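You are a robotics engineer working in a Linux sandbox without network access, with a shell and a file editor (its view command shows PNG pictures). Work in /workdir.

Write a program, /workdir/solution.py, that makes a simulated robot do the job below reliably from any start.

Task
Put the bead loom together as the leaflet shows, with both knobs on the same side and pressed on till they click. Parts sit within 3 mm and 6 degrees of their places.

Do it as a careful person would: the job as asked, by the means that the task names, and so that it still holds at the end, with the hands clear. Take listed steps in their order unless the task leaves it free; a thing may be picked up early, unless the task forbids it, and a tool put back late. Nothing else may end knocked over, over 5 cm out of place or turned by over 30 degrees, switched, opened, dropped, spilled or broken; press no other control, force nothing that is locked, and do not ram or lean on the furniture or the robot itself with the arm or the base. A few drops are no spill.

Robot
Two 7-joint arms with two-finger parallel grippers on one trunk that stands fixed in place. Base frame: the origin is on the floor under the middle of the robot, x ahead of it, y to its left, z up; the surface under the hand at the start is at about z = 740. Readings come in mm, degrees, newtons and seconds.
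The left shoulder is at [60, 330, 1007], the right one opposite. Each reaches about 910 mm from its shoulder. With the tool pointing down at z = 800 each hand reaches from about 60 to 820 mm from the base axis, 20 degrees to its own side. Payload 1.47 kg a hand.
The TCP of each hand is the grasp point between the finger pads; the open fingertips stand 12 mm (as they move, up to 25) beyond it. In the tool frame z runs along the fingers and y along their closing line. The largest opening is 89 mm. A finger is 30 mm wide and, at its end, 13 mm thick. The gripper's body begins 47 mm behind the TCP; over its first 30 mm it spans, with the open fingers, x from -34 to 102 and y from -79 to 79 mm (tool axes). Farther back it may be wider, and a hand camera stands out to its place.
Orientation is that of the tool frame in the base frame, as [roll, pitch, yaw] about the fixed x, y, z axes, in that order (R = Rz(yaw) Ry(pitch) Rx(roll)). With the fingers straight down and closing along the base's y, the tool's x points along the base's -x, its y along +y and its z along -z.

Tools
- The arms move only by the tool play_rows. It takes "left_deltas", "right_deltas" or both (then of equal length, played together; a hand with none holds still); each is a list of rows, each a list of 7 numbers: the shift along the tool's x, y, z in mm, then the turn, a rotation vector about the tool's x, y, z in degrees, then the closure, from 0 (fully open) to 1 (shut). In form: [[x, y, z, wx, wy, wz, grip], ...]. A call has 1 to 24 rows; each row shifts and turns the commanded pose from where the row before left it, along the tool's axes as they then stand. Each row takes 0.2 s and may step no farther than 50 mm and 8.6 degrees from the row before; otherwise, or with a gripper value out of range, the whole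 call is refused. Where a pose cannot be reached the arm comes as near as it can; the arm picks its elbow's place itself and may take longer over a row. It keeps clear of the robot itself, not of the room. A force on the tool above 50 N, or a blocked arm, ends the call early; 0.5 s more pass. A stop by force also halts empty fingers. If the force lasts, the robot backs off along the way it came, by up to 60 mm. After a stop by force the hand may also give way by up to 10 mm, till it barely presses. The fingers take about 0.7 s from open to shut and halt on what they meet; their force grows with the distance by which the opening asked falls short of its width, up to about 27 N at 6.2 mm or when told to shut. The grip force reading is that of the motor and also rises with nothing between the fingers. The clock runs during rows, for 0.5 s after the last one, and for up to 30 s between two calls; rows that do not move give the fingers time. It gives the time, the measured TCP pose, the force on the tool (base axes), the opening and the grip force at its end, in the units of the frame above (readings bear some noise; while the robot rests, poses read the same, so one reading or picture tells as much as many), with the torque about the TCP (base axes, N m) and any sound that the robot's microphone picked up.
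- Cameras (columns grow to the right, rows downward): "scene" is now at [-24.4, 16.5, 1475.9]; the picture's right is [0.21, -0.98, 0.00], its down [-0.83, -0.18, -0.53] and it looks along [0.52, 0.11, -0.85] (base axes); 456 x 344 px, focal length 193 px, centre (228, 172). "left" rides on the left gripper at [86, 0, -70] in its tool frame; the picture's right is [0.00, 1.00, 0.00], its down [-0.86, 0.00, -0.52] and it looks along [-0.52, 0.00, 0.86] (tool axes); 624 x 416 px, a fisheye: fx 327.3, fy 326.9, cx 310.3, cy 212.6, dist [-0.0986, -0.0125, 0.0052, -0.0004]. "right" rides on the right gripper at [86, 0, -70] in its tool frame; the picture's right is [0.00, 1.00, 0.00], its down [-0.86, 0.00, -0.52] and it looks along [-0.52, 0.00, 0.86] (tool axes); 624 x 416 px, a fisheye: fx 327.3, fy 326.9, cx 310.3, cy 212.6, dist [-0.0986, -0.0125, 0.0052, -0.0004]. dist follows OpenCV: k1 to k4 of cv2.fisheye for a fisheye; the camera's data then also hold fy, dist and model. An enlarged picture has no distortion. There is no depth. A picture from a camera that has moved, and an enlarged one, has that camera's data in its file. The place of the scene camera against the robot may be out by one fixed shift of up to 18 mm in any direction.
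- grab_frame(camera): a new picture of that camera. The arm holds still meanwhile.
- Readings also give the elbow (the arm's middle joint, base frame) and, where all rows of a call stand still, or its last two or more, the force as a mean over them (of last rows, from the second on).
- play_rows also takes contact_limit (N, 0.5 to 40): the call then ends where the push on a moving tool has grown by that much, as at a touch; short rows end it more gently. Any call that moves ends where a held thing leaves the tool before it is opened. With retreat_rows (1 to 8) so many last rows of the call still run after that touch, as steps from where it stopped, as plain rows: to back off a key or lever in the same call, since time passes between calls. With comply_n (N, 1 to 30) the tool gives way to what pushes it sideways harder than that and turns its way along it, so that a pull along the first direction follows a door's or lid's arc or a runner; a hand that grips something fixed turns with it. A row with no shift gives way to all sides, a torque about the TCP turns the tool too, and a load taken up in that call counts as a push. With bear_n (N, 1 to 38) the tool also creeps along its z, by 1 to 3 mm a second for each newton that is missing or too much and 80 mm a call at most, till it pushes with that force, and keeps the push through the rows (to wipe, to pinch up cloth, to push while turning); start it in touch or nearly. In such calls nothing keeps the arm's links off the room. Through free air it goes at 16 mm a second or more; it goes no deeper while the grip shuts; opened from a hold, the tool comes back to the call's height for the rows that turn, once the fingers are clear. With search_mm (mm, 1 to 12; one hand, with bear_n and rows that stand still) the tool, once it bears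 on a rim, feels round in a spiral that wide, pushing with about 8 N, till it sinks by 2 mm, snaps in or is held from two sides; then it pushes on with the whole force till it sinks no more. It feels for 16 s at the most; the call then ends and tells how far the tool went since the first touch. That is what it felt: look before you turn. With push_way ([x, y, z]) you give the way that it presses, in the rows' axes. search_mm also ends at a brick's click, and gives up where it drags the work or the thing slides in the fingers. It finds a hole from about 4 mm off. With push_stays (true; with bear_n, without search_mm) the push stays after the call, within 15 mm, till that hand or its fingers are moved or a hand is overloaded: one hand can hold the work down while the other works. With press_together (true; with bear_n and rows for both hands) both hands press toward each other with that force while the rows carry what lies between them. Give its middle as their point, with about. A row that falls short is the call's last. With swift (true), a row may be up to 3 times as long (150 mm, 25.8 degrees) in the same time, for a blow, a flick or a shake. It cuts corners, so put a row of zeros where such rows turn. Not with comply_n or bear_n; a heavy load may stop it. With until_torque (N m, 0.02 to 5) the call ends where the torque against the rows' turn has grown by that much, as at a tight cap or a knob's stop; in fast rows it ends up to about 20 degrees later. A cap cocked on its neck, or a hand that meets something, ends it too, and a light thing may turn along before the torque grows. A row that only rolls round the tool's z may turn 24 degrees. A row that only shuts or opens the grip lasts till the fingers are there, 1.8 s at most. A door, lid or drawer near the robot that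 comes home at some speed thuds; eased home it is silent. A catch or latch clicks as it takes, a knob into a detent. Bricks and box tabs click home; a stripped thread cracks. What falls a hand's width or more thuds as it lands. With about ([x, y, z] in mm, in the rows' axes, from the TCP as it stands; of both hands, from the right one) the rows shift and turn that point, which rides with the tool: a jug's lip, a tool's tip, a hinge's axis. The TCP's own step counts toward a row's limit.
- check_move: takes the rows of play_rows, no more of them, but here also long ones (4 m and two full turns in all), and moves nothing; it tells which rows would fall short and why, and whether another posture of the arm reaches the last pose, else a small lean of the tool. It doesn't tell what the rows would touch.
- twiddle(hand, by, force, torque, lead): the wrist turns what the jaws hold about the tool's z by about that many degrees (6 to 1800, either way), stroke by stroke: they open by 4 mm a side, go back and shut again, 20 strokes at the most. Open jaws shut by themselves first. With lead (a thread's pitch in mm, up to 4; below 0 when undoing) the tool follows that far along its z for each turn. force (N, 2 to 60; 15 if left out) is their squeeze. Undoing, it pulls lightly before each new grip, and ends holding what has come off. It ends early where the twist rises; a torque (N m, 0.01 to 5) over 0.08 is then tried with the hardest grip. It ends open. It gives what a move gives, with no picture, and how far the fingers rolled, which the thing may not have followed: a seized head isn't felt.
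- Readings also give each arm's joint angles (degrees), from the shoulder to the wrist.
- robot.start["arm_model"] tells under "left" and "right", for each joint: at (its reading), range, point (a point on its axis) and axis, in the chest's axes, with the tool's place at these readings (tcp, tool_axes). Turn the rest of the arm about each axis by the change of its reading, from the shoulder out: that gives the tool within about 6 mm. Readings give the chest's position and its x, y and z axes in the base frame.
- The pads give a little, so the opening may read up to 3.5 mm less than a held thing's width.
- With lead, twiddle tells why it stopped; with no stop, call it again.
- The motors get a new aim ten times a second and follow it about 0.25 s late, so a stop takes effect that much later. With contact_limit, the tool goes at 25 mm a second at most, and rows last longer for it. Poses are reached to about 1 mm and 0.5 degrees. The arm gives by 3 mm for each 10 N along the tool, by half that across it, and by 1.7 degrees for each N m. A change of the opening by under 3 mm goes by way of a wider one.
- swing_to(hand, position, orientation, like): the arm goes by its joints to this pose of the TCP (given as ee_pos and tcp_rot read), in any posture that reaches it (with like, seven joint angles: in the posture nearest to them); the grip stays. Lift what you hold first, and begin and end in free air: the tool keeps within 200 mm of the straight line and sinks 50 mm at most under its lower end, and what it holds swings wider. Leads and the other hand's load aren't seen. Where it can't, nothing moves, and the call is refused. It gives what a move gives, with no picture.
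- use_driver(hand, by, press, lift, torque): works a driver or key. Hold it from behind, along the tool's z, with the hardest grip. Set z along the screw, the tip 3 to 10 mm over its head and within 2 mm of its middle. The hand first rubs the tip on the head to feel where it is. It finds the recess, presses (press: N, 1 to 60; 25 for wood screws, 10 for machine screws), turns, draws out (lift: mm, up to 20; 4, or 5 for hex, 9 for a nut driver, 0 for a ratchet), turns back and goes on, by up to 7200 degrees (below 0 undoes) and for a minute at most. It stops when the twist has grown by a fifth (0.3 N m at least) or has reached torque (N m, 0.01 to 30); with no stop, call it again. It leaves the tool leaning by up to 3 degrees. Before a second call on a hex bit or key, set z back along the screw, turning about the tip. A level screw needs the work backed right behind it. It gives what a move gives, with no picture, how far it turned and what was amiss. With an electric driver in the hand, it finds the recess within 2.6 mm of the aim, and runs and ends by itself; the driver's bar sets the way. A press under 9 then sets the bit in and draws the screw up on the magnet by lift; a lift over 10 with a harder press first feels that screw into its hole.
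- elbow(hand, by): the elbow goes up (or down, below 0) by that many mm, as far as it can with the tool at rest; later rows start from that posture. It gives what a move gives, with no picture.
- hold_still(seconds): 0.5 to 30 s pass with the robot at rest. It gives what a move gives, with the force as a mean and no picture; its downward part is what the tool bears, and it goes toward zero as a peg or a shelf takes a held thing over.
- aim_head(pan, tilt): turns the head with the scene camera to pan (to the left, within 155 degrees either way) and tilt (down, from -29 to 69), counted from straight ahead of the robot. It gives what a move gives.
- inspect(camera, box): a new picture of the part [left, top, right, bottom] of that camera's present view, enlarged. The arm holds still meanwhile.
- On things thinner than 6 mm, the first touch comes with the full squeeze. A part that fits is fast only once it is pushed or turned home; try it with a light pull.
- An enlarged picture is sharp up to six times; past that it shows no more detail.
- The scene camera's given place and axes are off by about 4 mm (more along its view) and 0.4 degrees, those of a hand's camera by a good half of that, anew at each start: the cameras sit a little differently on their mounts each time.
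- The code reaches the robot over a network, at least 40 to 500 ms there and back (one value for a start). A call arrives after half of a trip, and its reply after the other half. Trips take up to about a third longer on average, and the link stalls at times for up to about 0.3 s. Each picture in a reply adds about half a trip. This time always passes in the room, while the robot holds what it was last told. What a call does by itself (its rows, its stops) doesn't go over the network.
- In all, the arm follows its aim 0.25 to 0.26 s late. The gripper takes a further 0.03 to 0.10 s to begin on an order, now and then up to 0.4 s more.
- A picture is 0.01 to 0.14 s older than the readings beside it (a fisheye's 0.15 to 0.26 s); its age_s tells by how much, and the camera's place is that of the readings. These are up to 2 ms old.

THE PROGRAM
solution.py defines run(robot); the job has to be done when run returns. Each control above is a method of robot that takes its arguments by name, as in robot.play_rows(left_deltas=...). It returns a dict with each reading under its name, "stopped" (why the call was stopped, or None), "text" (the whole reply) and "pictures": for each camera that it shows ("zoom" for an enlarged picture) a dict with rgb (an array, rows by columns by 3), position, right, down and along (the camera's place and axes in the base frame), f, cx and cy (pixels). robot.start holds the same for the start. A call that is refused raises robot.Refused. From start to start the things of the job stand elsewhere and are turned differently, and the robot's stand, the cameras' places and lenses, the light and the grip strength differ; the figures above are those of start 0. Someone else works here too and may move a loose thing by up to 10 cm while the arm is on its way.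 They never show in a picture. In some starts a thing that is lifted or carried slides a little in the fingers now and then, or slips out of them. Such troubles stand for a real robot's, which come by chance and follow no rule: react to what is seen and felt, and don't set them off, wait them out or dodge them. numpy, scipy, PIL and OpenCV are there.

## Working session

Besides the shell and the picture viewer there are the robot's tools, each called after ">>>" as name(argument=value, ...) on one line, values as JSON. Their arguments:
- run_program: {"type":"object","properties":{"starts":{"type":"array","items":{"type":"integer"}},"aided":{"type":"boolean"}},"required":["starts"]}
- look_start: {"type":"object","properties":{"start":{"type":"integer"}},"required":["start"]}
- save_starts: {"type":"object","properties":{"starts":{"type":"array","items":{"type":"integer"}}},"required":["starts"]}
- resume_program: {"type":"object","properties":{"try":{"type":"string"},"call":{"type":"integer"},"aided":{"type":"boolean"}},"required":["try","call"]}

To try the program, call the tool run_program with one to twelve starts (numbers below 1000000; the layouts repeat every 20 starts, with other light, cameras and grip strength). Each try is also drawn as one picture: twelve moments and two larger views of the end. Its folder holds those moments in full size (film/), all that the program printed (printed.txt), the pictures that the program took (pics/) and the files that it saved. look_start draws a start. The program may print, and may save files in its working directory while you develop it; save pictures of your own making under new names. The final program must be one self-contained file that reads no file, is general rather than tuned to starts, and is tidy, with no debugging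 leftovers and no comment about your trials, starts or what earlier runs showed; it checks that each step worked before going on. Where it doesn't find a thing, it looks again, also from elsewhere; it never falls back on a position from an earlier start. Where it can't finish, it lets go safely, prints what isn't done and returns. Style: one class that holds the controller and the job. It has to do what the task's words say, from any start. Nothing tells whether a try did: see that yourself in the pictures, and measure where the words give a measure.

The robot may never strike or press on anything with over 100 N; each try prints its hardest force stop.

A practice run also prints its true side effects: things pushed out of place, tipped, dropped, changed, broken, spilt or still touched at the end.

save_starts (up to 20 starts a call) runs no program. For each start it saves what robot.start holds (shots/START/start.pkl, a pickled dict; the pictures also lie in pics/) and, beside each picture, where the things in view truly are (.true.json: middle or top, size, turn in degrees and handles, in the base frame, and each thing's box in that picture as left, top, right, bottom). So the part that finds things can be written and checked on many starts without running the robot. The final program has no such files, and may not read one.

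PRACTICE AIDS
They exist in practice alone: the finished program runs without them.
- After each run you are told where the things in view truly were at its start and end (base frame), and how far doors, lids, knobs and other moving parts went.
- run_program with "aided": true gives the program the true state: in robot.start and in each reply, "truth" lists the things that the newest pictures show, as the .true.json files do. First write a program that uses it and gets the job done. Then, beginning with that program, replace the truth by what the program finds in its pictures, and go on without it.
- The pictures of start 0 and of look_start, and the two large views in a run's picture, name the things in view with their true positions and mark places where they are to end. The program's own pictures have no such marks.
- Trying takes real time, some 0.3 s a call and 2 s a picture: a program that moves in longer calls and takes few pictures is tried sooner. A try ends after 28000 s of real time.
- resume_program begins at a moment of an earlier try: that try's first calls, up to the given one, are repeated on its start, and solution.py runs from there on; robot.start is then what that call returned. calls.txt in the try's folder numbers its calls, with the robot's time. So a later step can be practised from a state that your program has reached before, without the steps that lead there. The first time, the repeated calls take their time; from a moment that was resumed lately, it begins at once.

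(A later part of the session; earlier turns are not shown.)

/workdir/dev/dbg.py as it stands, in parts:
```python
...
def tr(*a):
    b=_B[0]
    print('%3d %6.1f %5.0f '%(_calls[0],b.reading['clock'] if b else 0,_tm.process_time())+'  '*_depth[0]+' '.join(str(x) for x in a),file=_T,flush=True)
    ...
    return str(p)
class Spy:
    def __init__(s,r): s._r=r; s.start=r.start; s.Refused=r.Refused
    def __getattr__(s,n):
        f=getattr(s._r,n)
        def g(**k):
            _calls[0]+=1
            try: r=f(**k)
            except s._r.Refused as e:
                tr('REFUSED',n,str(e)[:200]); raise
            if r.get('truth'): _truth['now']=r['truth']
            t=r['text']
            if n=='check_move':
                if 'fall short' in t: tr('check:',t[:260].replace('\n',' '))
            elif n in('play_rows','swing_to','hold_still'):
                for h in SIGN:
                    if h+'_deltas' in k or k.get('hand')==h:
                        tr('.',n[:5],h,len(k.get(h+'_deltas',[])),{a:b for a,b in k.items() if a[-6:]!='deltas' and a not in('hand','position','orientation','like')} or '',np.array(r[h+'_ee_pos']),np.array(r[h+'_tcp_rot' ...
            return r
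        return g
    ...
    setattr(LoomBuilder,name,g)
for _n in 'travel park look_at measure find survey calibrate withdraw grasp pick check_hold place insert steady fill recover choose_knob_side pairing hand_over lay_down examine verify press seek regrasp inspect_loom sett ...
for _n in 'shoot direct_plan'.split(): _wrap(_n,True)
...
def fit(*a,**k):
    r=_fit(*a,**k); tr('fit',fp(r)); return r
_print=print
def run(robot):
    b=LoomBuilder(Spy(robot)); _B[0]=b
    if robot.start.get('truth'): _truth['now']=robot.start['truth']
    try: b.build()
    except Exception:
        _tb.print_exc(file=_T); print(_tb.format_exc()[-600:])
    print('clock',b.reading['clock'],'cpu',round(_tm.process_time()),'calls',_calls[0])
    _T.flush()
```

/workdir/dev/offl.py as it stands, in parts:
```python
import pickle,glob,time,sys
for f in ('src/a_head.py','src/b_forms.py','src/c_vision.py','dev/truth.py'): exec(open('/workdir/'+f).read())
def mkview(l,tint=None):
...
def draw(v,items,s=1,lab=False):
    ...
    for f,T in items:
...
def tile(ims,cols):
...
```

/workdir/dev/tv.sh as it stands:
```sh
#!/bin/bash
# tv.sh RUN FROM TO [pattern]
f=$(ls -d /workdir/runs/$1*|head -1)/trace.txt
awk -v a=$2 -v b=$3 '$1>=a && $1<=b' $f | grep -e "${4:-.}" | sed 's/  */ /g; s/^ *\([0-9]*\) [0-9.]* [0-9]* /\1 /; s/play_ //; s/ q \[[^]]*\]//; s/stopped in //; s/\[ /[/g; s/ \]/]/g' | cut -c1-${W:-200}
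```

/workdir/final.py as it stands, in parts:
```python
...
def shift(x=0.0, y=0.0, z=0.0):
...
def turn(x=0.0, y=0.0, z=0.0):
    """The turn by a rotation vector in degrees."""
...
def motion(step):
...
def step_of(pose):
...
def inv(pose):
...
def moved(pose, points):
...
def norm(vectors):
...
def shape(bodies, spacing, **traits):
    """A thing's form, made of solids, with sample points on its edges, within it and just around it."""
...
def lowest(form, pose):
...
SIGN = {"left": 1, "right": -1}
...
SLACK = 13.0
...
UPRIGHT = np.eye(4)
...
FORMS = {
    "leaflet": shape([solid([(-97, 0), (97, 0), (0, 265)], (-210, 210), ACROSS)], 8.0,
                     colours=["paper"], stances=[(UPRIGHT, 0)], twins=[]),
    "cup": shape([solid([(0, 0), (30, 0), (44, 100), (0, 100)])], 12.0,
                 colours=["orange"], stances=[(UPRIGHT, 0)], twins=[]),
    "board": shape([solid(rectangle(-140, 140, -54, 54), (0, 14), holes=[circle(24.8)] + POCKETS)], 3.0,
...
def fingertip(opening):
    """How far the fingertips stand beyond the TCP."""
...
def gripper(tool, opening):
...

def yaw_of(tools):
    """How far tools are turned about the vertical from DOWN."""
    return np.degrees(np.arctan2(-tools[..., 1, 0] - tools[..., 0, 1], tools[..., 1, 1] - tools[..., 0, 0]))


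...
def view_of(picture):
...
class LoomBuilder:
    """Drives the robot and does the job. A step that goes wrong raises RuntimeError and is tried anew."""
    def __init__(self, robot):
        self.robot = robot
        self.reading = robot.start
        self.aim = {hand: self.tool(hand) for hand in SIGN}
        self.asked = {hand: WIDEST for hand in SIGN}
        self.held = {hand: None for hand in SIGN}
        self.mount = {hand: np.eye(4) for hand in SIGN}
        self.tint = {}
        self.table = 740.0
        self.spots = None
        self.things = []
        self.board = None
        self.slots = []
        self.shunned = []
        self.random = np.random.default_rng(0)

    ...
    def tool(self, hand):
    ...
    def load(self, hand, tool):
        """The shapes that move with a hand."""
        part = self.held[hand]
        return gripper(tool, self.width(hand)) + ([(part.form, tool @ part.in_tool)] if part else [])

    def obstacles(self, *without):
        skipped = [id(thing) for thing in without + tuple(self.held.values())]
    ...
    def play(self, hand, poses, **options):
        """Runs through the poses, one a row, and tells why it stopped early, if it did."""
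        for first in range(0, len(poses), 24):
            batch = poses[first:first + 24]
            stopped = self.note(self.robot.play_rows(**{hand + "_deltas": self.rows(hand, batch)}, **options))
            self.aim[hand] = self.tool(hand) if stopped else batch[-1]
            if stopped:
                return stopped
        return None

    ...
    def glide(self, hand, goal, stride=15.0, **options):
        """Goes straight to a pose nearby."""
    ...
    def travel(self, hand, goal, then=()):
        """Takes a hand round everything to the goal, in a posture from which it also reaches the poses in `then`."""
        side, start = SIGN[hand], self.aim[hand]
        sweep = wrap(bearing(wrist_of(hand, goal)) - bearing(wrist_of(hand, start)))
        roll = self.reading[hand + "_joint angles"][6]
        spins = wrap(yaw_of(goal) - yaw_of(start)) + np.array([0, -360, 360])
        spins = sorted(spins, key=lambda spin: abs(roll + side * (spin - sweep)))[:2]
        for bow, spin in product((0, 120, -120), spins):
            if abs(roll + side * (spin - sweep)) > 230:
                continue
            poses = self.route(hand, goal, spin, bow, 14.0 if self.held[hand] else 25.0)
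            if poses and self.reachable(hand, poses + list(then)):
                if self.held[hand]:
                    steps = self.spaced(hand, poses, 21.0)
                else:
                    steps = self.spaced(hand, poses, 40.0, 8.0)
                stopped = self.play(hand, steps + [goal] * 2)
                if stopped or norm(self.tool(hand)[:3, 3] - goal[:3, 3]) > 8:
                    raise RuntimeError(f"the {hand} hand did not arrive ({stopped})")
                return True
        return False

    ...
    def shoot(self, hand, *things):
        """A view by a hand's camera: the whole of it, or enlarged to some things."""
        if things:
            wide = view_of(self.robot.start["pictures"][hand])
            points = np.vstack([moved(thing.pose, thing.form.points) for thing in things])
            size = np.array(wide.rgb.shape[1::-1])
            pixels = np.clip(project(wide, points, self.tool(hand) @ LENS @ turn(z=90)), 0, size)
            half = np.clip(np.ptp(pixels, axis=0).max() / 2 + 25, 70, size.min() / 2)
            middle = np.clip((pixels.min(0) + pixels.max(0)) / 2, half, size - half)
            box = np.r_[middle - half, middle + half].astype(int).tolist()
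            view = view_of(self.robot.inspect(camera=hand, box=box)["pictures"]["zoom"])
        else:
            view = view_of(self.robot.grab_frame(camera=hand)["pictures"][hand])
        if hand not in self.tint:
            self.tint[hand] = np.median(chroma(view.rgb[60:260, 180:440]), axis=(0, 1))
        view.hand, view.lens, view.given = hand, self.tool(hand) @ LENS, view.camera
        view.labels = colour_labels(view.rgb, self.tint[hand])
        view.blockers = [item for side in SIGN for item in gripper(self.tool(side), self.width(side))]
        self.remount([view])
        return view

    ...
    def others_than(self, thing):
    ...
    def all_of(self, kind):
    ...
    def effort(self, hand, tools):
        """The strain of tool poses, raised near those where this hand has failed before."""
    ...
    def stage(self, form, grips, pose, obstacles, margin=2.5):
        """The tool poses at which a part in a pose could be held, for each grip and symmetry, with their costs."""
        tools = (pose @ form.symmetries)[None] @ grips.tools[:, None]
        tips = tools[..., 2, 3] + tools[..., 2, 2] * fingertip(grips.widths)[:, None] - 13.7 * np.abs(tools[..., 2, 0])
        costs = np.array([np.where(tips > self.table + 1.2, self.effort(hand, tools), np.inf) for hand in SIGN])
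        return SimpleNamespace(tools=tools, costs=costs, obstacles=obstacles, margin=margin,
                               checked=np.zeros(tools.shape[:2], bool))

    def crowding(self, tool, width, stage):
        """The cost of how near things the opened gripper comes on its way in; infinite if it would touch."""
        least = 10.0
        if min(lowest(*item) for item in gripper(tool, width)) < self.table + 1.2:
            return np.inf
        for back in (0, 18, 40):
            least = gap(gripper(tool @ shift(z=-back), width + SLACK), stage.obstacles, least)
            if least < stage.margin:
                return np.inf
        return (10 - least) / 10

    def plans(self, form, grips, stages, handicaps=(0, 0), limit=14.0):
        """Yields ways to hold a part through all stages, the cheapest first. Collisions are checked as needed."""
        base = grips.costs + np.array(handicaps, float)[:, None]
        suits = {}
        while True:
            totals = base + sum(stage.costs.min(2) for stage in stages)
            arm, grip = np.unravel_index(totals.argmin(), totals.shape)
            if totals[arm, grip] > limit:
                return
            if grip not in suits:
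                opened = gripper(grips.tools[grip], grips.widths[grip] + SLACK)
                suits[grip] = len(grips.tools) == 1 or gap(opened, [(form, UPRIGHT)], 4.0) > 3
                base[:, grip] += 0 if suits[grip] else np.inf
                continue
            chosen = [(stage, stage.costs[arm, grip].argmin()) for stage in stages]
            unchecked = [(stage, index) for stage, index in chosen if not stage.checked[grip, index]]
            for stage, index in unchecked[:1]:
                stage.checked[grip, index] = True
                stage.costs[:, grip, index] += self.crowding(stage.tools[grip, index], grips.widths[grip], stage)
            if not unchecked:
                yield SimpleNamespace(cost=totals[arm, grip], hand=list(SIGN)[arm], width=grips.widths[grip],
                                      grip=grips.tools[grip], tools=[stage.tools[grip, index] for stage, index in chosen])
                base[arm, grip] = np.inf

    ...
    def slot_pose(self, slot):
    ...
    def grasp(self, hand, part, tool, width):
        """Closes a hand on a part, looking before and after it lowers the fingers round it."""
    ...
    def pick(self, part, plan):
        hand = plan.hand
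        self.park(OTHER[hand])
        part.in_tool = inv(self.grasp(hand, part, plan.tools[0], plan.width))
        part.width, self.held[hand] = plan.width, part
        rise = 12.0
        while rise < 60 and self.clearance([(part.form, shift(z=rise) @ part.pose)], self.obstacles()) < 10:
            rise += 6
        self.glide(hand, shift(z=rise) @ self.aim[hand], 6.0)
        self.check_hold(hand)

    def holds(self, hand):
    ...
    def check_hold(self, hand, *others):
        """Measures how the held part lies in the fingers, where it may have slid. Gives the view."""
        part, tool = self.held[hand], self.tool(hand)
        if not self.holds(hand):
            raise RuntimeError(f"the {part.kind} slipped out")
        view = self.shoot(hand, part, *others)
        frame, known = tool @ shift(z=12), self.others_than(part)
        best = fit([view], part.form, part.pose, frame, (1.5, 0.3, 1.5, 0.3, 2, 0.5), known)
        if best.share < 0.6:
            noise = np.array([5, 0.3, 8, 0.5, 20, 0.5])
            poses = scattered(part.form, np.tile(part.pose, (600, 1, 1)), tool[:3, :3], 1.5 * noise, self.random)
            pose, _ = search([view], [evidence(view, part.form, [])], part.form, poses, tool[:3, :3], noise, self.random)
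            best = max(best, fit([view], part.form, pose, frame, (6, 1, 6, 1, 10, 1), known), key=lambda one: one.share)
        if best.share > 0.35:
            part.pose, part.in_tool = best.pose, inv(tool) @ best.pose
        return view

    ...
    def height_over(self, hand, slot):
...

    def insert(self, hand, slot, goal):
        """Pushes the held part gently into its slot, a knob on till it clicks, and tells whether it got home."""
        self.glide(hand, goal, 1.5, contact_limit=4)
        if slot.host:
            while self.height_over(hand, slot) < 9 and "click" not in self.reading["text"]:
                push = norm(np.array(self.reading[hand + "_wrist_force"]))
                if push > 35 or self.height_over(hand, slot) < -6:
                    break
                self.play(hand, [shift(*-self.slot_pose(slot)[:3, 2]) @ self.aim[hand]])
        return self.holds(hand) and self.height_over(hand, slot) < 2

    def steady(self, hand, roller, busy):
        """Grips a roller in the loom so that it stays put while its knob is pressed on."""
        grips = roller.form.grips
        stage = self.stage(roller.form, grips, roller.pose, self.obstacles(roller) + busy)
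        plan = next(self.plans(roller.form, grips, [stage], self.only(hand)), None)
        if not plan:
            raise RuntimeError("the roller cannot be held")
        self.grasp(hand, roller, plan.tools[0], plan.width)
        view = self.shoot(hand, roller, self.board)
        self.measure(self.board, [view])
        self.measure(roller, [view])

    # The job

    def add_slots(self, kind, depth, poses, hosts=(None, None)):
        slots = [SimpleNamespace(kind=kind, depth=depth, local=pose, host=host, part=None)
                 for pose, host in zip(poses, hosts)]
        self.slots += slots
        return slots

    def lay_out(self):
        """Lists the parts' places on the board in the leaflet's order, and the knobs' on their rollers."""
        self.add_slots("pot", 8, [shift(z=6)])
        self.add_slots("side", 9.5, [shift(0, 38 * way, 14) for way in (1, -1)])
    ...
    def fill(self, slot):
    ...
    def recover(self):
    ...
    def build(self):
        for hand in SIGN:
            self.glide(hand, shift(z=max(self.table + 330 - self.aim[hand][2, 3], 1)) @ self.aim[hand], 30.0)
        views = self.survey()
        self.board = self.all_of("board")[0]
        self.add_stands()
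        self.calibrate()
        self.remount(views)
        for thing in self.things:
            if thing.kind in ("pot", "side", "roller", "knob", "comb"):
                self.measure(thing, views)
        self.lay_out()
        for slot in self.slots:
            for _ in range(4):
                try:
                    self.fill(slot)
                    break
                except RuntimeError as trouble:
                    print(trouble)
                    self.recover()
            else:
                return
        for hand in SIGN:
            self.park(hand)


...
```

View /workdir/runs/016_start2/film.png

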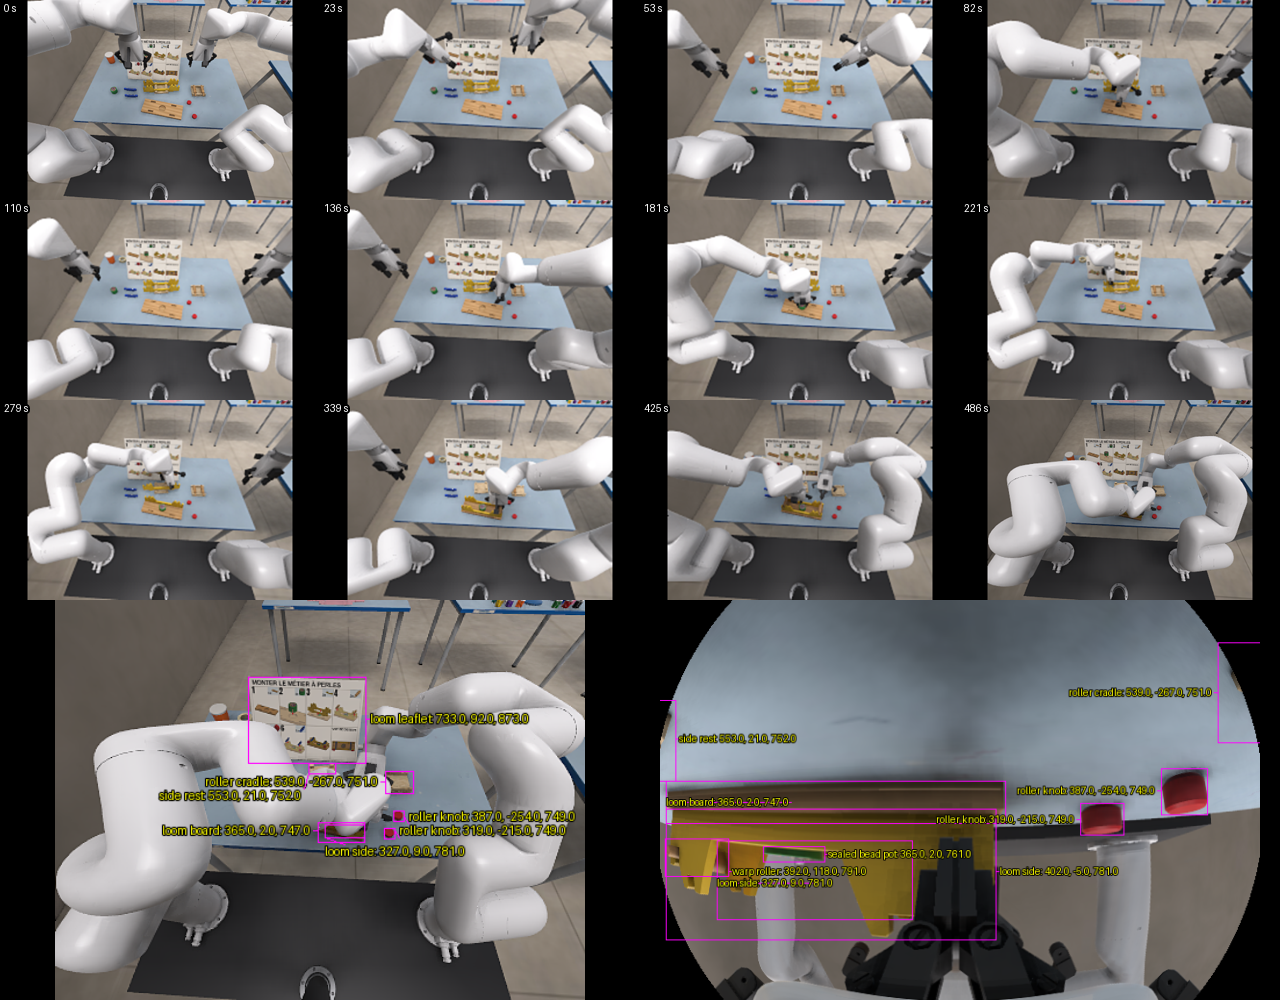

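```bash
cd /workdir; grep -A3 "> check_hold" runs/015_start2/trace.txt | grep -o "fit([0-9.,]*)" | tr '\n' ' '; echo; grep -B3 "< measure" runs/015_start2/trace.txt | awk '$1>62' | grep -o "fit([0-9.,]*)\|measure [TF][a-z]* [a-z]*" | sed 's/measure True//;s/fit//' | tr '\n' ' ' | cut -c1-1900
python - <<'EOF'
import re
def sub(f,a,b,n=1):
    s=open(f).read(); assert a in s,(f,a); open(f,'w').write(s.replace(a,b,n))
sub('src/d_motion.py','''        self.tint = {}
''','''        self.wide = {hand: view_of(robot.start["pictures"][hand]) for hand in SIGN}
        self.tint = {}
''')
sub('src/e_look.py','wide = view_of(self.robot.start["pictures"][hand])','wide = self.wide[hand]')
sub('src/d_motion.py','''        side, start = SIGN[hand], self.aim[hand]
''','''        self.aim[hand] = self.tool(hand)
        side, start = SIGN[hand], self.aim[hand]
''')
sub('src/f_plan.py','''        tips = tools[..., 2, 3] + tools[..., 2, 2] * fingertip(grips.widths)[:, None] - 13.7 * np.abs(tools[..., 2, 0])
        costs = np.array([np.where(tips > self.table + 1.2, self.effort(hand, tools), np.inf) for hand in SIGN])
''','''        costs = np.full((2,) + tools.shape[:2], np.inf)
        for width in set(grips.widths):
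            corners = corners_of(width + SLACK, width)
            free = ((tools[..., 2, :3] @ corners.T).min(-1) + tools[..., 2, 3] > self.table + 1.2)
            free &= (grips.widths == width)[:, None] & (tools[..., 2, 2] < 0.1)
            costs[:, free] = [self.effort(hand, tools[free]) for hand in SIGN]
''')
sub('src/f_plan.py','''        if min(lowest(*item) for item in gripper(tool, width)) < self.table + 1.2:
            return np.inf
''','')
sub('src/b_forms.py','''def yaw_of(''','''def corners_of(*openings):
    """The outermost points of the gripper at some openings, in the tool's frame."""
    points = np.vstack([moved(pose, form.points) for opening in openings for form, pose in gripper(UPRIGHT, opening)])
    return points[np.unique((points @ np.random.default_rng(0).normal(size=(3, 300))).argmax(0))]


def yaw_of(''')
sub('src/f_plan.py','''        base = grips.costs + np.array(handicaps, float)[:, None]
        suits = {}
        while True:
            totals = base + sum(stage.costs.min(2) for stage in stages)
''','''        base = grips.costs + np.array(handicaps, float)[:, None]
        totals, suits, grip = base + sum(stage.costs.min(2) for stage in stages), {}, 0
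        while True:
            totals[:, grip] = base[:, grip] + sum(stage.costs[:, grip].min(1) for stage in stages)
''')
sub('src/g_job.py','''        return grip

    def pick''','''        x, _, z, _, pitch, _ = step_of(inv(part.pose @ grip) @ self.tool(hand))
        return grip @ motion((x, 0, z, 0, pitch, 0))

    def pick''')
sub('src/g_job.py','''        part.in_tool = inv(self.grasp(''','''        part.in_tool = part.gripped = inv(self.grasp(''')
sub('src/g_job.py','''        frame, known = tool @ shift(z=12), self.others_than(part)
        best = fit([view], part.form, part.pose, frame, (1.5, 0.3, 1.5, 0.3, 2, 0.5), known)
        if best.share < 0.6:
''','''        frame, known = tool @ shift(z=12) @ turn(y=-45), self.others_than(part)
        best = fit([view], part.form, tool @ part.gripped, frame, (0.4, 0.2, 0.08, 0.1, 0.1, 0.1), known, (2, 1, 0.6))
        slid = fit([view], part.form, part.pose, frame, (3, 0.3, 1, 0.3, 4, 0.3), known)
        if max(best.share, slid.share) < 0.6:
''')
sub('src/g_job.py','''            best = max(best, fit([view], part.form, pose, frame, (6, 1, 6, 1, 10, 1), known), key=lambda one: one.share)
''','''            slid = max(slid, fit([view], part.form, pose, frame, (6, 1, 6, 1, 10, 1), known), key=lambda one: one.share)
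        if slid.share > max(best.share + 0.15, 0.35):
            best, part.gripped = slid, inv(tool) @ slid.pose
''')
s=open('src/g_job.py').read()
a=s.index('    def insert'); b=s.index('    def steady')
s=s[:a]+'''    def insert(self, hand, slot, goal):
        """Lowers the held part gently into its slot, wiggling it where it catches, and tells whether it got home."""
        if slot.host:
            return self.press(hand, slot, goal)
        for _ in range(3):
            before = self.height_over(hand, slot)
            self.glide(hand, goal, 1.5, contact_limit=3)
            if self.height_over(hand, slot) < 1.5 or not self.holds(hand):
                break
            self.wiggle(hand, slot)
            if self.height_over(hand, slot) > before - 3:
                break
        return self.holds(hand) and self.height_over(hand, slot) < 1.5

    def wiggle(self, hand, slot):
        """Moves the held part round in a small spiral while it bears lightly on its slot."""
        axes, start = self.slot_pose(slot)[:3, :3], self.aim[hand]
        angles = np.arange(1, 24) * 1.1
        spiral = np.linspace(0.7, 2.2, 23)[:, None] * np.c_[np.cos(angles), np.sin(angles), 0 * angles]
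        self.play(hand, [shift(*axes @ point) @ start for point in spiral] + [start], bear_n=3,
                  push_way=(-axes[:, 2] @ start[:3, :3]).tolist())
        self.aim[hand] = self.tool(hand)

    def press(self, hand, slot, goal):
        way = self.slot_pose(slot)[:3, 2]
        self.glide(hand, shift(*7 * way) @ goal, 1.5, contact_limit=4)
        for _ in range(40):
            push = np.array(self.reading[hand + "_wrist_force"]) @ way
            if "snap" in self.reading["text"] or push > 25 or self.height_over(hand, slot) < -10:
                break
            self.play(hand, [shift(*-0.8 * way) @ self.aim[hand]])
        return self.holds(hand) and self.height_over(hand, slot) < 4

'''+s[b:]
open('src/g_job.py','w').write(s)
sub('src/g_job.py','''        self.lay_out()
        for slot in self.slots:
            for _ in range(4):
''','''        self.lay_out()
        self.assemble()

    def assemble(self):
        for slot in [slot for slot in self.slots if not slot.part]:
            for _ in range(4):
''')
# debug wrapper: checkpoints
sub('dev/dbg.py','''_print=print
''','''import warnings as _w, io as _io, base64 as _b64
_w.simplefilter('ignore')
class _P(_pk.Pickler):
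    def persistent_id(s,o):
        if isinstance(o,SimpleNamespace):
            for k,f in FORMS.items():
                if o is f: return k
class _U(_pk.Unpickler):
    def persistent_load(s,k): return FORMS[k]
_fill=LoomBuilder.fill
def _f(self,slot):
    for v in self.wide.values(): v.rgb=np.zeros(v.rgb.shape[:2]+(0,))
    _P(open('ck%03d.pkl'%_calls[0],'wb')).dump({k:v for k,v in vars(self).items() if k not in('robot','reading')})
    return _fill(self,slot)
LoomBuilder.fill=_f
CK=None; EXP=None
''')
sub('dev/dbg.py','''    b=LoomBuilder(Spy(robot)); _B[0]=b
''','''    if CK:
        b=object.__new__(LoomBuilder); vars(b).update(_U(_io.BytesIO(_b64.b64decode(CK[1]))).load()); b.robot=Spy(robot); b.reading=robot.start; _calls[0]=CK[0]
        if 'left_ee_pos' not in b.reading: b.reading=b.robot.hold_still(seconds=0.5)
    else: b=LoomBuilder(Spy(robot))
    _B[0]=b
''')
sub('dev/dbg.py','try: b.build()','try: EXP(b) if EXP else b.assemble() if CK else b.build()')
sub('dev/dbg.py',"            if n=='check_move':\n","            if 'heard' in t: tr('HEARD',n,[l for l in t.splitlines() if 'heard' in l])\n            if n=='check_move':\n")
sub('dev/dbg.py',""",*[l for l in t.splitlines() if any(w in l.lower() for w in('sound','click','thud','hear'))])""",",'T',np.round(np.array(r[h+'_ft_torque'])*100).astype(int).tolist() if 'contact_limit' in k else '', _kn(r) if k.get(h+'_deltas') and len(k[h+'_deltas'])==1 else '')")
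sub('dev/dbg.py',"class Spy:","""def _kn(r):
    T=r.get('truth') or []; o=[]
    for k in T:
        for q in T:
            if k['name']=='roller knob' and q['name']=='warp roller' and k['centre'][2]>780 and norm(np.subtract(k['centre'],q['centre']))<70: o.append('kr%.1f'%norm(np.subtract(k['centre'],q['centre'])))
    return ' '.join(o+[str(t['centre'][:2]) for t in T if o and t['name']=='loom board'])
class Spy:""")
sub('dev/dbg.py',"str(r['stopped']))","str(r['stopped'])[11:75])")
sub('dev/dbg.py',"press seek","press wiggle seek")
EOF
cat > mk.sh <<'EOF'
#!/bin/bash
# mk.sh final | mk.sh [extra.py] [RUN CALL]
cd /workdir
cat src/a_head.py src/b_forms.py src/c_vision.py src/d_motion.py src/e_look.py src/f_plan.py src/g_job.py > final.py
if [ "$1" = final ]; then cp final.py solution.py; else cat final.py dev/dbg.py $1 > solution.py; fi
if [ -n "$2" ]; then echo "CK=($3,'$(base64 -w0 $(ls -d runs/$2*|head -1)/ck$(printf %03d $3).pkl)')" >> solution.py; fi
python -c "import ast;ast.parse(open('/workdir/solution.py').read())"; wc -l final.py
EOF
cat > dev/x2.py <<'EOF'
_st=LoomBuilder.steady; _wd=LoomBuilder.withdraw
def _s(self,hand,roller,busy):
    if sum(bool(k.slot) for k in self.all_of('knob')): _st(self,hand,roller,busy)
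LoomBuilder.steady=_s
EOF
./mk.sh dev/x2.py
```

```text
fit(0.95,94) fit(0.86,94) fit(0.97,98) fit(0.98,126) fit(0.98,126) fit(0.98,126) fit(0.96,128) fit(0.94,137) fit(0.94,138) fit(0.84,109) fit(0.97,110) fit(0.88,110) fit(0.95,110) fit(0.88,38) fit(0.80,38) fit(0.94,46) fit(0.90,38) fit(0.96,76) fit(0.96,74) fit(0.96,78) fit(0.95,75) fit(0.95,73) fit(0.95,70) fit(0.93,71) 
(0.89,108) (0.96,64)  pot (0.91,108) (0.93,64)  pot (0.96,422)  board (0.99,439)  board (0.94,85)  pot (0.98,186)  side (0.97,143)  side (0.99,228)  board (0.99,231)  board (0.99,226)  board (0.99,225)  board (0.99,254)  board (0.99,232)  side (0.98,195)  side (0.96,160)  side (0.96,71)  board (0.88,127)  board (0.96,193)  side (0.78,106) (0.47,130)  roller (0.62,105) (0.50,142)  roller (0.97,216)  board (0.94,219)  board (0.97,92)  roller (0.85,107) (0.48,129)  roller (0.57,105) (0.35,139)  roller (0.96,242)  board (0.93,238)  board (0.94,106)  roller (0.75,56) (0.57,78)  knob (0.94,48) (0.86,53)  knob (0.94,107)  roller (0.93,91)  roller (0.92,127)  board (0.93,54)  roller (0.89,227)  board (0.93,56)  knob (0.73,56) (0.51,79)  knob (0.71,56) (0.54,78)  knob (0.71,94)  roller (0.78,88)  roller (0.94,139)  board (0.92,57)  roller (0.93,218)  board (0.93,56)  knob (0.98,134) (0.90,150)  comb (0.98,130) (0.70,145)  comb (0.91,149)  board (0.90,142)  board (0.75,130)  comb (0.98,133) (0.90,150)  comb (0.98,130) (0.68,145)  comb (0.96,173)  board (0.81,203)  board (0.79,185)  board (0.98,176)  board (0.96,155)  board (0.83,130)  comb 
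1182 final.py
```

>>> run_program(starts=[4,7], aided=true)

```text
start 4: the program ran to its end; ended at 472 s after 239 calls; force stops 0; side effects: none; picture: runs/017_start4/film.png
truly, at the start (base frame, mm): loom board middle [301.0, -201.0, 747.0], turned -82.0 degrees; loom side middle [443.0, -51.0, 778.0], turned -87.0 degrees; warp roller middle [528.0, -314.0, 761.0], turned -118.0 degrees; warp comb middle [299.0, 261.0, 755.0], turned 74.0 degrees; loom side middle [503.0, -48.0, 778.0], turned -87.0 degrees; warp roller middle [500.0, -367.0, 761.0], turned -118.0 degrees; warp comb middle [251.0, 135.0, 755.0], turned -18.0 degrees; sealed bead pot middle [327.0, 34.0, 757.0], turned 92.0 degrees; roller knob middle [365.0, -502.0, 749.0], turned 76.0 degrees; roller knob middle [249.0, -474.0, 749.0], turned 79.0 degrees; side rest middle [473.0, -50.0, 752.0], turned -87.0 degrees; loom leaflet middle [737.0, -43.0, 873.0], turned -81.0 degrees; roller cradle middle [519.0, -342.0, 751.0], turned -118.0 degrees
truly, at the end (base frame, mm): loom board middle [295.0, -202.0, 747.0], turned -83.0 degrees; loom side middle [257.0, -207.0, 781.0], turned -83.0 degrees; warp roller middle [313.0, -320.0, 791.0], turned 97.0 degrees; warp comb middle [299.0, 261.0, 755.0], turned 74.0 degrees; loom side middle [332.0, -198.0, 781.0], turned -84.0 degrees; warp roller middle [287.0, -84.0, 791.0], turned 97.0 degrees; warp comb middle [251.0, 135.0, 755.0], turned -18.0 degrees; sealed bead pot middle [295.0, -202.0, 761.0], turned 77.0 degrees; roller knob middle [364.0, -314.0, 791.0], turned -80.0 degrees; roller knob middle [249.0, -474.0, 749.0], turned 79.0 degrees; roller cradle middle [519.0, -344.0, 751.0], turned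 -118.0 degrees
no way to the knob
the knob lies otherwise than it seemed
no knob can be taken
no knob can be taken
clock 472.4 cpu 124 calls 239

start 7: the program ran to its end; ended at 388 s after 154 calls; force stops 0; side effects: none; picture: runs/017_start7/film.png
truly, at the start (base frame, mm): loom board middle [271.0, -20.0, 747.0], turned -88.0 degrees; loom side middle [436.0, -102.0, 778.0], turned -92.0 degrees; warp roller middle [388.0, -319.0, 761.0], turned -88.0 degrees; warp comb middle [347.0, 227.0, 755.0], turned -29.0 degrees; loom side middle [496.0, -104.0, 778.0], turned -92.0 degrees; warp roller middle [389.0, -379.0, 761.0], turned -88.0 degrees; warp comb middle [338.0, 360.0, 755.0], turned 134.0 degrees; sealed bead pot middle [435.0, 178.0, 757.0], turned -96.0 degrees; roller knob middle [367.0, -230.0, 749.0], turned 28.0 degrees; roller knob middle [379.0, -152.0, 749.0], turned 75.0 degrees; loom leaflet middle [713.0, 23.0, 873.0], turned -101.0 degrees; side rest middle [466.0, -103.0, 752.0], turned -92.0 degrees; roller cradle middle [394.0, -348.0, 751.0], turned -88.0 degrees
truly, at the end (base frame, mm): loom board middle [272.0, -23.0, 747.0], turned -87.0 degrees; loom side middle [234.0, -25.0, 781.0], turned -87.0 degrees; warp roller middle [388.0, -319.0, 761.0], turned -88.0 degrees; warp comb middle [347.0, 227.0, 755.0], turned -29.0 degrees; loom side middle [310.0, -21.0, 781.0], turned -87.0 degrees; warp roller middle [389.0, -379.0, 761.0], turned -88.0 degrees; warp comb middle [338.0, 360.0, 755.0], turned 134.0 degrees; sealed bead pot middle [272.0, -23.0, 761.0], turned -126.0 degrees; roller knob middle [367.0, -230.0, 749.0], turned 28.0 degrees; roller knob middle [379.0, -152.0,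 749.0], turned 75.0 degrees; roller cradle middle [394.0, -348.0, 751.0], turned -88.0 degrees; side rest middle [466.0, -103.0, 752.0], turned -92.0 degrees
  File "solution.py", line 1242, in g
    try: r=f(self,*a,**k)
           ~^^^^^^^^^^^^^
  File "solution.py", line 976, in pick
    part.in_tool = part.gripped = inv(self.grasp(hand, part, plan.tools[0], plan.width))
                                      ~~~~~~~~~~^^^^^^^^^^^^^^^^^^^^^^^^^^^^^^^^^^^^^^^
  File "solution.py", line 1242, in g
    try: r=f(self,*a,**k)
           ~^^^^^^^^^^^^^
  File "solution.py", line 955, in grasp
    self.things.remove(part)
    ~~~~~~~~~~~~~~~~~~^^^^^^
ValueError: The truth value of an array with more than one element is ambiguous. Use a.any() or a.all()

clock 387.9 cpu 118 calls 154
```

```bash
cd /workdir; for r in 017_start4 017_start7; do echo == $r; W=150 dev/tv.sh $r 60 999 "< insert\|> fill\|! fill\|REFUSED\|check:\|HEARD\|wiggle\|bear_n" | sed 's/<[-0-9. |]*>//g'; done; W=170 dev/tv.sh 017_start4 195 232 " \. right.*kr\|contact_limit"
```

```text
== 017_start4
62 > fill slot:pot
80 < insert True 
83 > fill slot:side
100 < insert True 
103 > fill slot:side
121 > wiggle left slot:side
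122 . left 24 {'bear_n': 3, 'push_way': [-0.001331032280889843, 0.00405064525859994, 0.9999909102717165]} [251.7 -131.1 793.1] [-180. 0. -81.5] F [0.5
123 < insert True 
126 > fill slot:roller
147 < insert True 
150 > fill slot:roller
169 < insert True 
172 > fill slot:knob
174 check: right hand would fall short: row 13, 14, 15, 16, 17, 18, 19, 20, 21, 22 (row 13: the arm would meet the robot's body; short by 12.0 mm and 
175 check: right hand would fall short: row 12, 13 (row 12: joint 7 at its end (1 is at the shoulder); short by 24.0 mm and 3.0 degrees; another postu
213 < insert True 
217 > fill slot:knob
221 check: right hand would fall short: row 1 (row 1: joint 6, 7 at its end (1 is at the shoulder); short by 9.0 mm and 0.0 degrees; another posture o
222 check: right hand would fall short: row 8, 9, 10, 11, 12, 13, 14, 15 (row 8: the arm would meet the robot's body; short by 4.0 mm and 7.0 degrees;
223 check: right hand would fall short: row 2, 3, 4, 5, 6, 7, 8 (row 2: joint 6, 7 at its end (1 is at the shoulder); short by 8.0 mm and 2.0 degrees;
224 check: right hand would fall short: row 10, 11, 12, 13, 14, 15, 16, 17 (row 10: joint 5 at its end (1 is at the shoulder); short by 32.0 mm and 22
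225 check: right hand would fall short: row 1 (row 1: joint 6, 7 at its end (1 is at the shoulder); short by 29.0 mm and 0.0 degrees; another posture 
226 check: right hand would fall short: row 7, 8, 9, 10, 11, 12, 13, 14 (row 7: the arm would meet the robot's body; short by 11.0 mm and 11.0 degrees
226 ! fill no way to the knob
228 > fill slot:knob
235 ! fill the knob lies otherwise than it seemed
237 > fill slot:knob
237 ! fill no knob can be taken
239 > fill slot:knob
239 ! fill no knob can be taken
== 017_start7
80 > fill slot:pot
97 < insert True 
100 > fill slot:side
121 > wiggle right slot:side
122 . right 24 {'bear_n': 3, 'push_way': [0.0027445504083420673, -0.0026894068259767988, 0.9999926172397373]} [306.4 55.3 800.5] [-180. 0.1 92.4] F [-
123 < insert True 
126 > fill slot:side
144 > wiggle right slot:side
145 . right 24 {'bear_n': 3, 'push_way': [0.002753308718538012, 0.0025673196104017654, 0.9999929140554534]} [230.3 50. 793.9] [-179.8 -0.2 92.6] F [-1
146 < insert True 
149 > fill slot:roller
```

```bash
cd /workdir; W=170 dev/tv.sh 017_start4 184 216 "\. right\|< measure\|< check_h" | cut -c1-150; W=170 dev/tv.sh 017_start4 228 235 "fit\|< measure\|> grasp"; W=170 dev/tv.sh 017_start7 149 154 "fit\|< measure\|> grasp"; W=170 dev/tv.sh 017_start7 0 81 "find.*roller\|measure.*roller"
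```

```text
187 < check_hold view#39 <-16.9 -0.1 25.7|-135.1 0.0 -90.0>err[0.7 0. 0.7] yaw 76.0/-36.6 tilt 0
191 < check_hold view#40 <-17.0 -0.1 25.6|-135.1 0.0 -90.0>err[-0.1 0.2 0.6] yaw -80.0/99.2 tilt 90
228 > grasp right knob<248.2 -475.7 740.3|-0.0 -0.0 -57.7> <253.5 -478.5 769.8|180.0 45.0 -27.7> 32
232 fit fit(0.76,56)<248.9 -474.0 740.2|0.0 -0.0 -59.9>
232 fit fit(0.55,77)<246.8 -472.9 758.2|180.0 0.0 121.1>
232 < measure True knob<248.9 -474.0 740.2|0.0 -0.0 -59.9>err[-0.1 -0. 0.2] yaw 79.0/-59.9 tilt 0
235 fit fit(0.44,56)<248.2 -473.7 740.1|0.0 -0.0 -59.7>
235 fit fit(0.61,79)<249.4 -474.3 757.9|180.0 0.0 120.1>
235 < measure True knob<249.4 -474.3 757.9|180.0 0.0 120.1>err[0.4 -0.3 -0.1] yaw 79.0/120.1 tilt 0
149 fit fit(0.94,170)<272.5 -24.3 740.4|-0.1 -0.0 -87.2>
149 < measure True board<272.5 -24.3 740.4|-0.1 -0.0 -87.2>err[0.5 -1.3 0.4] yaw -87.0/-87.2 tilt 0
149 fit fit(0.87,235)<234.7 -25.5 754.4|0.3 -0.5 -87.3>
149 < measure True side<234.7 -25.5 754.4|0.3 -0.5 -87.3>err[0.5 -0.2 0.6] yaw -87.0/-87.3 tilt 0
149 > grasp right roller<384.3 -382.9 761.3|0.0 -0.0 3.6> <384.4 -382.9 780.7|-180.0 15.0 3.6> 22
154 fit fit(0.45,136)<382.3 -378.9 761.3|0.0 -0.0 2.1>
154 fit fit(0.31,102)<384.7 -378.8 761.3|180.0 0.0 -177.9>
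154 < measure False roller<384.3 -382.9 761.3|0.0 -0.0 3.6>err[1.3 -3.5 0.3] yaw -88.0/3.6 tilt 90
28 > find roller [view#0,view#1,view#2,view#3] arr(10602, 2)
28 < find True roller<382.3 -318.8 761.0|-0.0 -0.0 2.2>err[0.3 0.5 -0.] yaw -88.0/2.2 tilt 90
28 > find roller [view#0,view#1,view#2,view#3] arr(10602, 2)
28 < find True roller<385.0 -379.8 761.0|0.0 -0.0 0.1>err[2. -0.8 -0.] yaw -88.0/0.1 tilt 90
80 > measure roller<382.3 -318.8 761.3|-0.0 -0.0 2.2> [view#0,view#1,view#2,view#3..]
80 < measure True roller<381.5 -320.6 761.3|-0.0 -0.0 2.4>err[-0.5 -1.3 0.3] yaw -88.0/2.4 tilt 90
80 > measure roller<385.0 -379.8 761.3|0.0 -0.0 0.1> [view#0,view#1,view#2,view#3..]
80 < measure True roller<384.3 -382.9 761.3|0.0 -0.0 3.6>err[1.3 -3.5 0.3] yaw -88.0/3.6 tilt 90
```

```bash
cd /workdir; W=170 dev/tv.sh 017_start4 191 216 " right" | cut -c1-140; cat >> dev/offl.py <<'EOF'
def load(run,n):
    d=pickle.load(open(glob.glob('/workdir/runs/'+run+'*')[0]+'/v%03d.pkl'%n,'rb')); v=SimpleNamespace(**d['view']); v.rgb=v.rgb.astype(np.float32)
    v.blockers=[i for t,w in d['tools'].values() for i in gripper(t,w)]; v.items=[(FORMS[k],p) for k,p,_ in d['things']]; v.things=d['things']; v.truth=d['truth']; v.tools=d['tools']; return v
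def vat(run,call):
    out=[]
    for l in open(glob.glob('/workdir/runs/'+run+'*')[0]+'/trace.txt'):
        if '< shoot' in l and int(l.split()[0])==call: return load(run,int(l.split('#')[1].split()[0]))
EOF
cat > dev/sv.py <<'EOF'
# sv.py COLS SCALE RUN:CALL[l|n] ...
exec(open('/workdir/dev/offl.py').read())
ims=[]
for a in sys.argv[3:]:
    r,c=a.split(':'); m=c[-1] if c[-1] in 'ln' else ''; v=vat(r,int(c.rstrip('ln')))
    ims.append(draw(v,[] if m else v.items,float(sys.argv[2]),m=='l'))
tile(ims,int(sys.argv[1]))
EOF
python dev/sv.py 3 0.7 017_start4:235 017_start4:235l 017_start4:232 017_start7:154 017_start7:154l 017_start4:216
```

```text
192 . right 2 [411.3 -304.9 795.7] [179.3 45.3 8.7] F [0. 0. -0.8] w 32.2 T 
193 . swing right 0 [407.3 -305.8 796.5] [-179.8 45.6 9.3] F [0.3 0.2 -0.2] w 32.2 T 
193 > insert right slot:knob<45.5 0.0 0.0|-0.0 90.0 0.0> <390.9 -308.5 796.7|179.9 45.4 9.0>
193 > press right slot:knob<45.5 0.0 0.0|-0.0 90.0 0.0> <390.9 -308.5 796.7|179.9 45.4 9.0>
194 . right 7 {'contact_limit': 4} [398.8 -307.2 796.7] [-179.9 45.6 9.3] F [0.7 0.1 0.7] w 32.2 T [-1, 3, 3] 
195 . right 1 [397.6 -306.9 796.8] [-179.9 45.6 9.3] F [-0.2 -0.4 1.4] w 32.2 T kr57.6 [300.0, -202.0]
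196 . right 1 [397.1 -307.5 796.7] [-179.8 45.7 9.3] F [2.1 0.5 1.9] w 32.2 T kr57.6 [300.0, -202.0]
197 . right 1 [395.7 -307.6 796.7] [-179.9 45.6 9.3] F [0.5 0.9 1.9] w 32.2 T kr56.6 [300.0, -202.0]
198 . right 1 [394.7 -308.3 796.9] [-179.8 45.6 9.3] F [0.8 -0.1 1.] w 32.2 T kr55.6 [300.0, -202.0]
199 . right 1 [394.3 -308.2 796.7] [-179.9 45.6 9.3] F [1.4 -0.4 2.3] w 32.2 T kr54.6 [300.0, -202.0]
200 . right 1 [393.3 -307.9 796.8] [-179.8 45.7 9.3] F [0.8 0.2 0.3] w 32.2 T kr53.6 [300.0, -202.0]
201 . right 1 [392.3 -307.9 796.9] [-179.9 45.6 9.3] F [0.4 -0.2 0.2] w 32.2 T kr52.6 [300.0, -202.0]
202 . right 1 [391.2 -307.7 797.1] [-179.8 45.6 9.3] F [0.9 0.2 0.6] w 32.2 T kr51.6 [299.0, -202.0]
203 . right 1 [390.7 -308.2 796.6] [-179.8 45.6 9.3] F [0.9 0.8 1.7] w 32.2 T kr50.5 [299.0, -202.0]
204 . right 1 [390. -308.2 797.2] [-179.9 45.6 9.3] F [1. 0.4 -0.5] w 32.2 T kr50.6 [299.0, -202.0]
205 . right 1 [389.3 -308.5 796.9] [-179.8 45.7 9.3] F [1.2 0.7 2.4] w 32.2 T kr50.5 [299.0, -202.0]
206 . right 1 [388.4 -308.6 797.] [-179.9 45.6 9.3] F [1.1 -0.2 0.1] w 32.2 T kr50.6 [299.0, -202.0]
207 . right 1 [387.6 -308.5 797.] [-179.9 45.6 9.3] F [0.6 -0.5 -0.2] w 32.2 T kr50.5 [298.0, -202.0]
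208 . right 1 [386.5 -309.1 797.3] [-179.8 45.6 9.3] F [-0.1 -0.3 -0.4] w 32.2 T kr50.5 [297.0, -202.0]
209 . right 1 [385.8 -309.1 797.3] [-179.9 45.6 9.3] F [0.7 -0.3 0.2] w 32.2 T kr50.6 [297.0, -202.0]
210 . right 1 [384.7 -309.8 797.4] [-179.8 45.6 9.3] F [0.6 0. 0.3] w 32.2 T kr51.5 [296.0, -203.0]
211 . right 1 [384.3 -309.7 797.] [-179.9 45.6 9.2] F [1. -0.6 1.3] w 32.2 T kr50.5 [296.0, -203.0]
212 . right 1 [383.5 -309.7 797.] [-179.9 45.6 9.3] F [0.9 0.7 -0.5] w 32.2 T kr50.5 [296.0, -202.0]
213 . right 1 [382. -310.2 797.1] [-179.8 45.6 9.3] F [0.6 0.4 -0.2] w 32.2 T kr50.5 [295.0, -202.0]
213 > withdraw right
214 . right 1 [381.9 -310.3 797.1] [-179.8 45.6 9.3] F [0.3 1.1 -0.9] w 44.9 T kr51.4 [295.0, -202.0]
215 . right 5 [414.2 -304.8 828.5] [-179.9 45.6 9.2] F [-0.6 0.6 -0.1] w 44.9 T Traceback (most recent call last):
  File "/workdir/dev/sv.py", line 6, in <module>
    ims.append(draw(v,[] if m else v.items,float(sys.argv[2]),m=='l'))
                                   ^^^^^^^
AttributeError: 'NoneType' object has no attribute 'items'
```

View /workdir/pics/z.png

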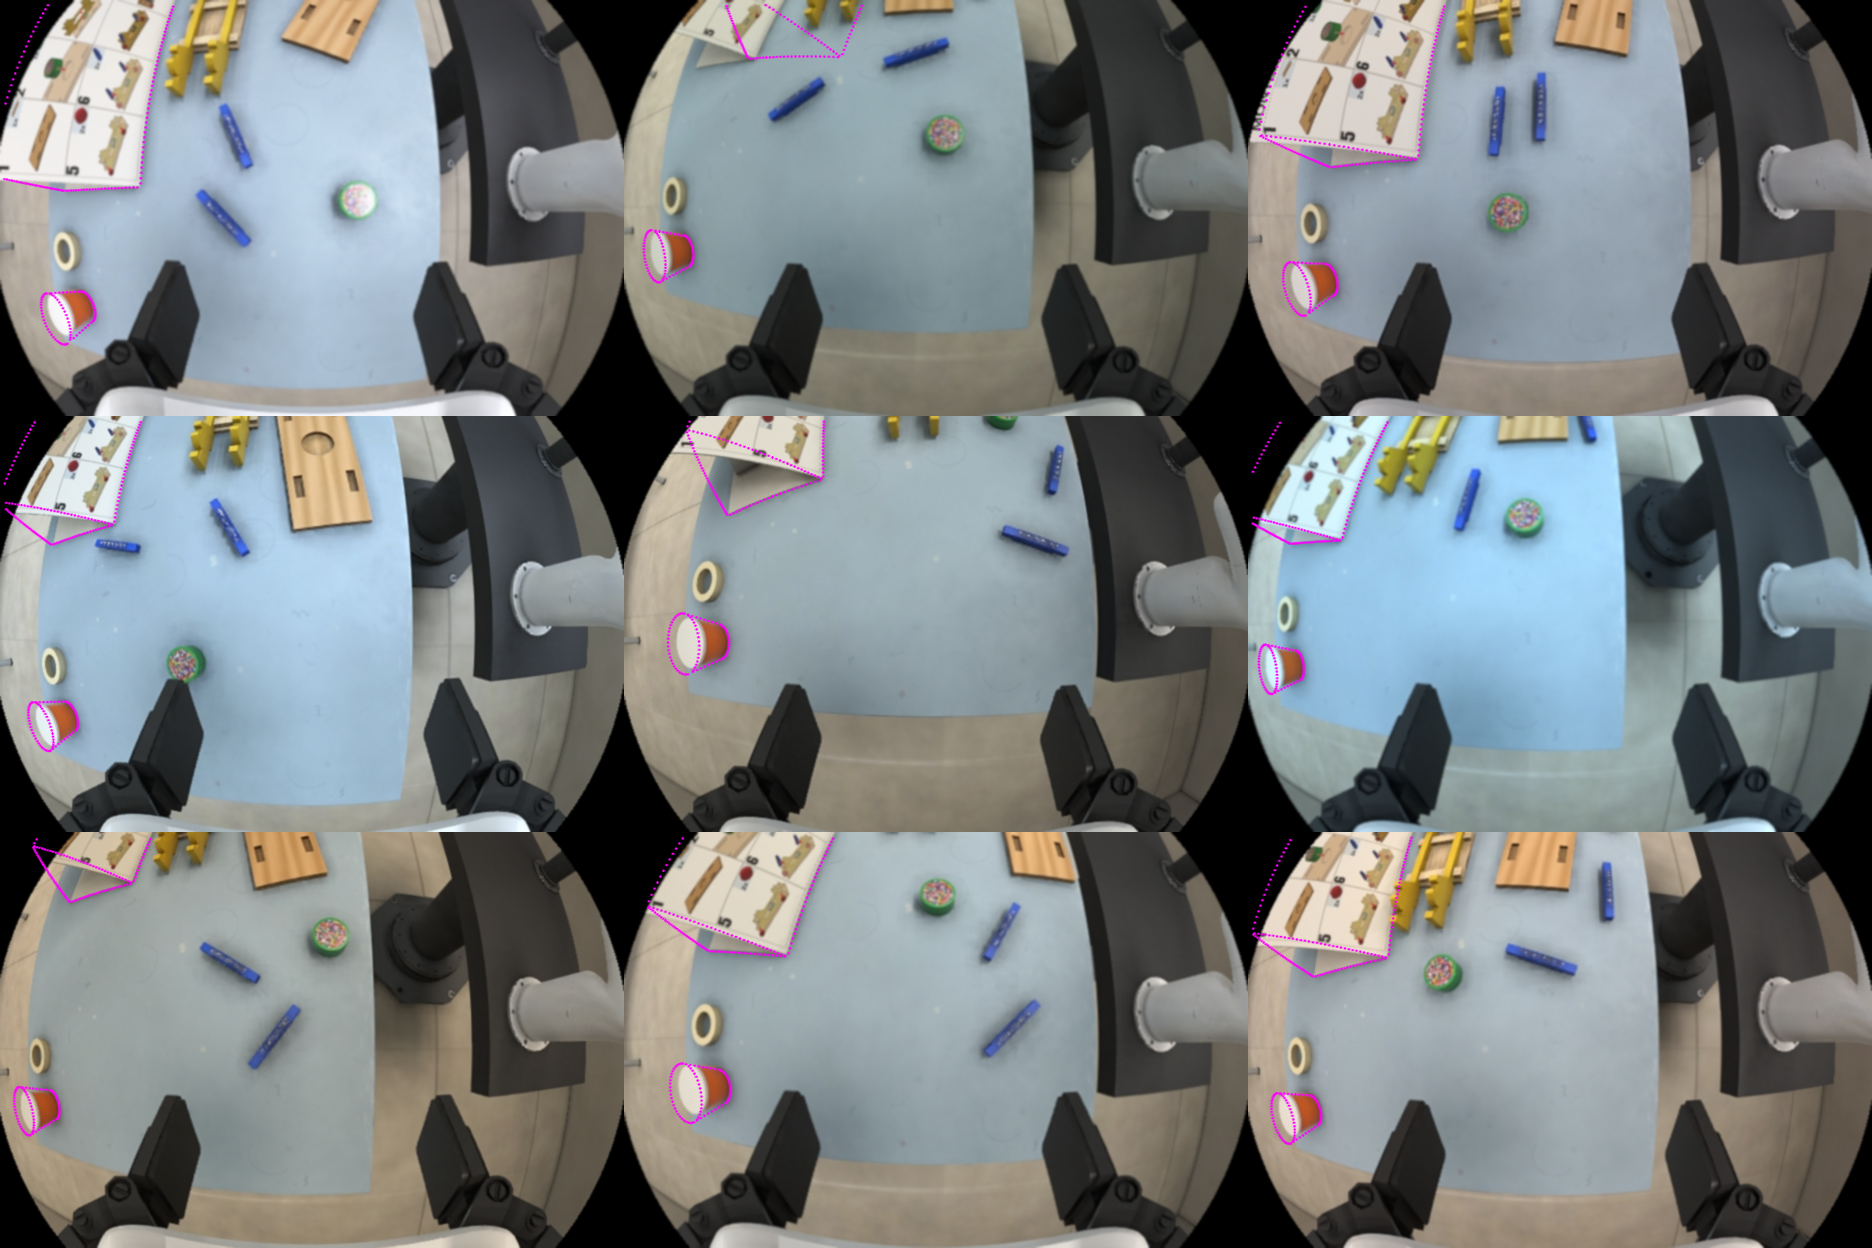

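```bash
cd /workdir; sed -i 's/int(l.split()\[0\])==call/int(l.split()[0])>=call/' dev/offl.py; python dev/sv.py 3 0.6 017_start4:235 017_start4:235l 017_start4:232 017_start7:154 017_start7:154l 017_start4:216; sed -i 's/np.array(r\[h+._ft_torque.\])\*100).astype(int).tolist() if .contact_limit. in k else ..,/np.array(r[h+"_ft_torque"])*100).astype(int).tolist(),/' dev/dbg.py; cat > dev/x2.py <<'EOF'
def EXP(b):
    s=[s for s in b.slots if not s.part][0]
    for _ in range(3):
        try: b.fill(s); break
        except RuntimeError as e: print(e); b.recover()
EOF
./mk.sh dev/x2.py 017_start4 172
```

```text
1182 final.py
```

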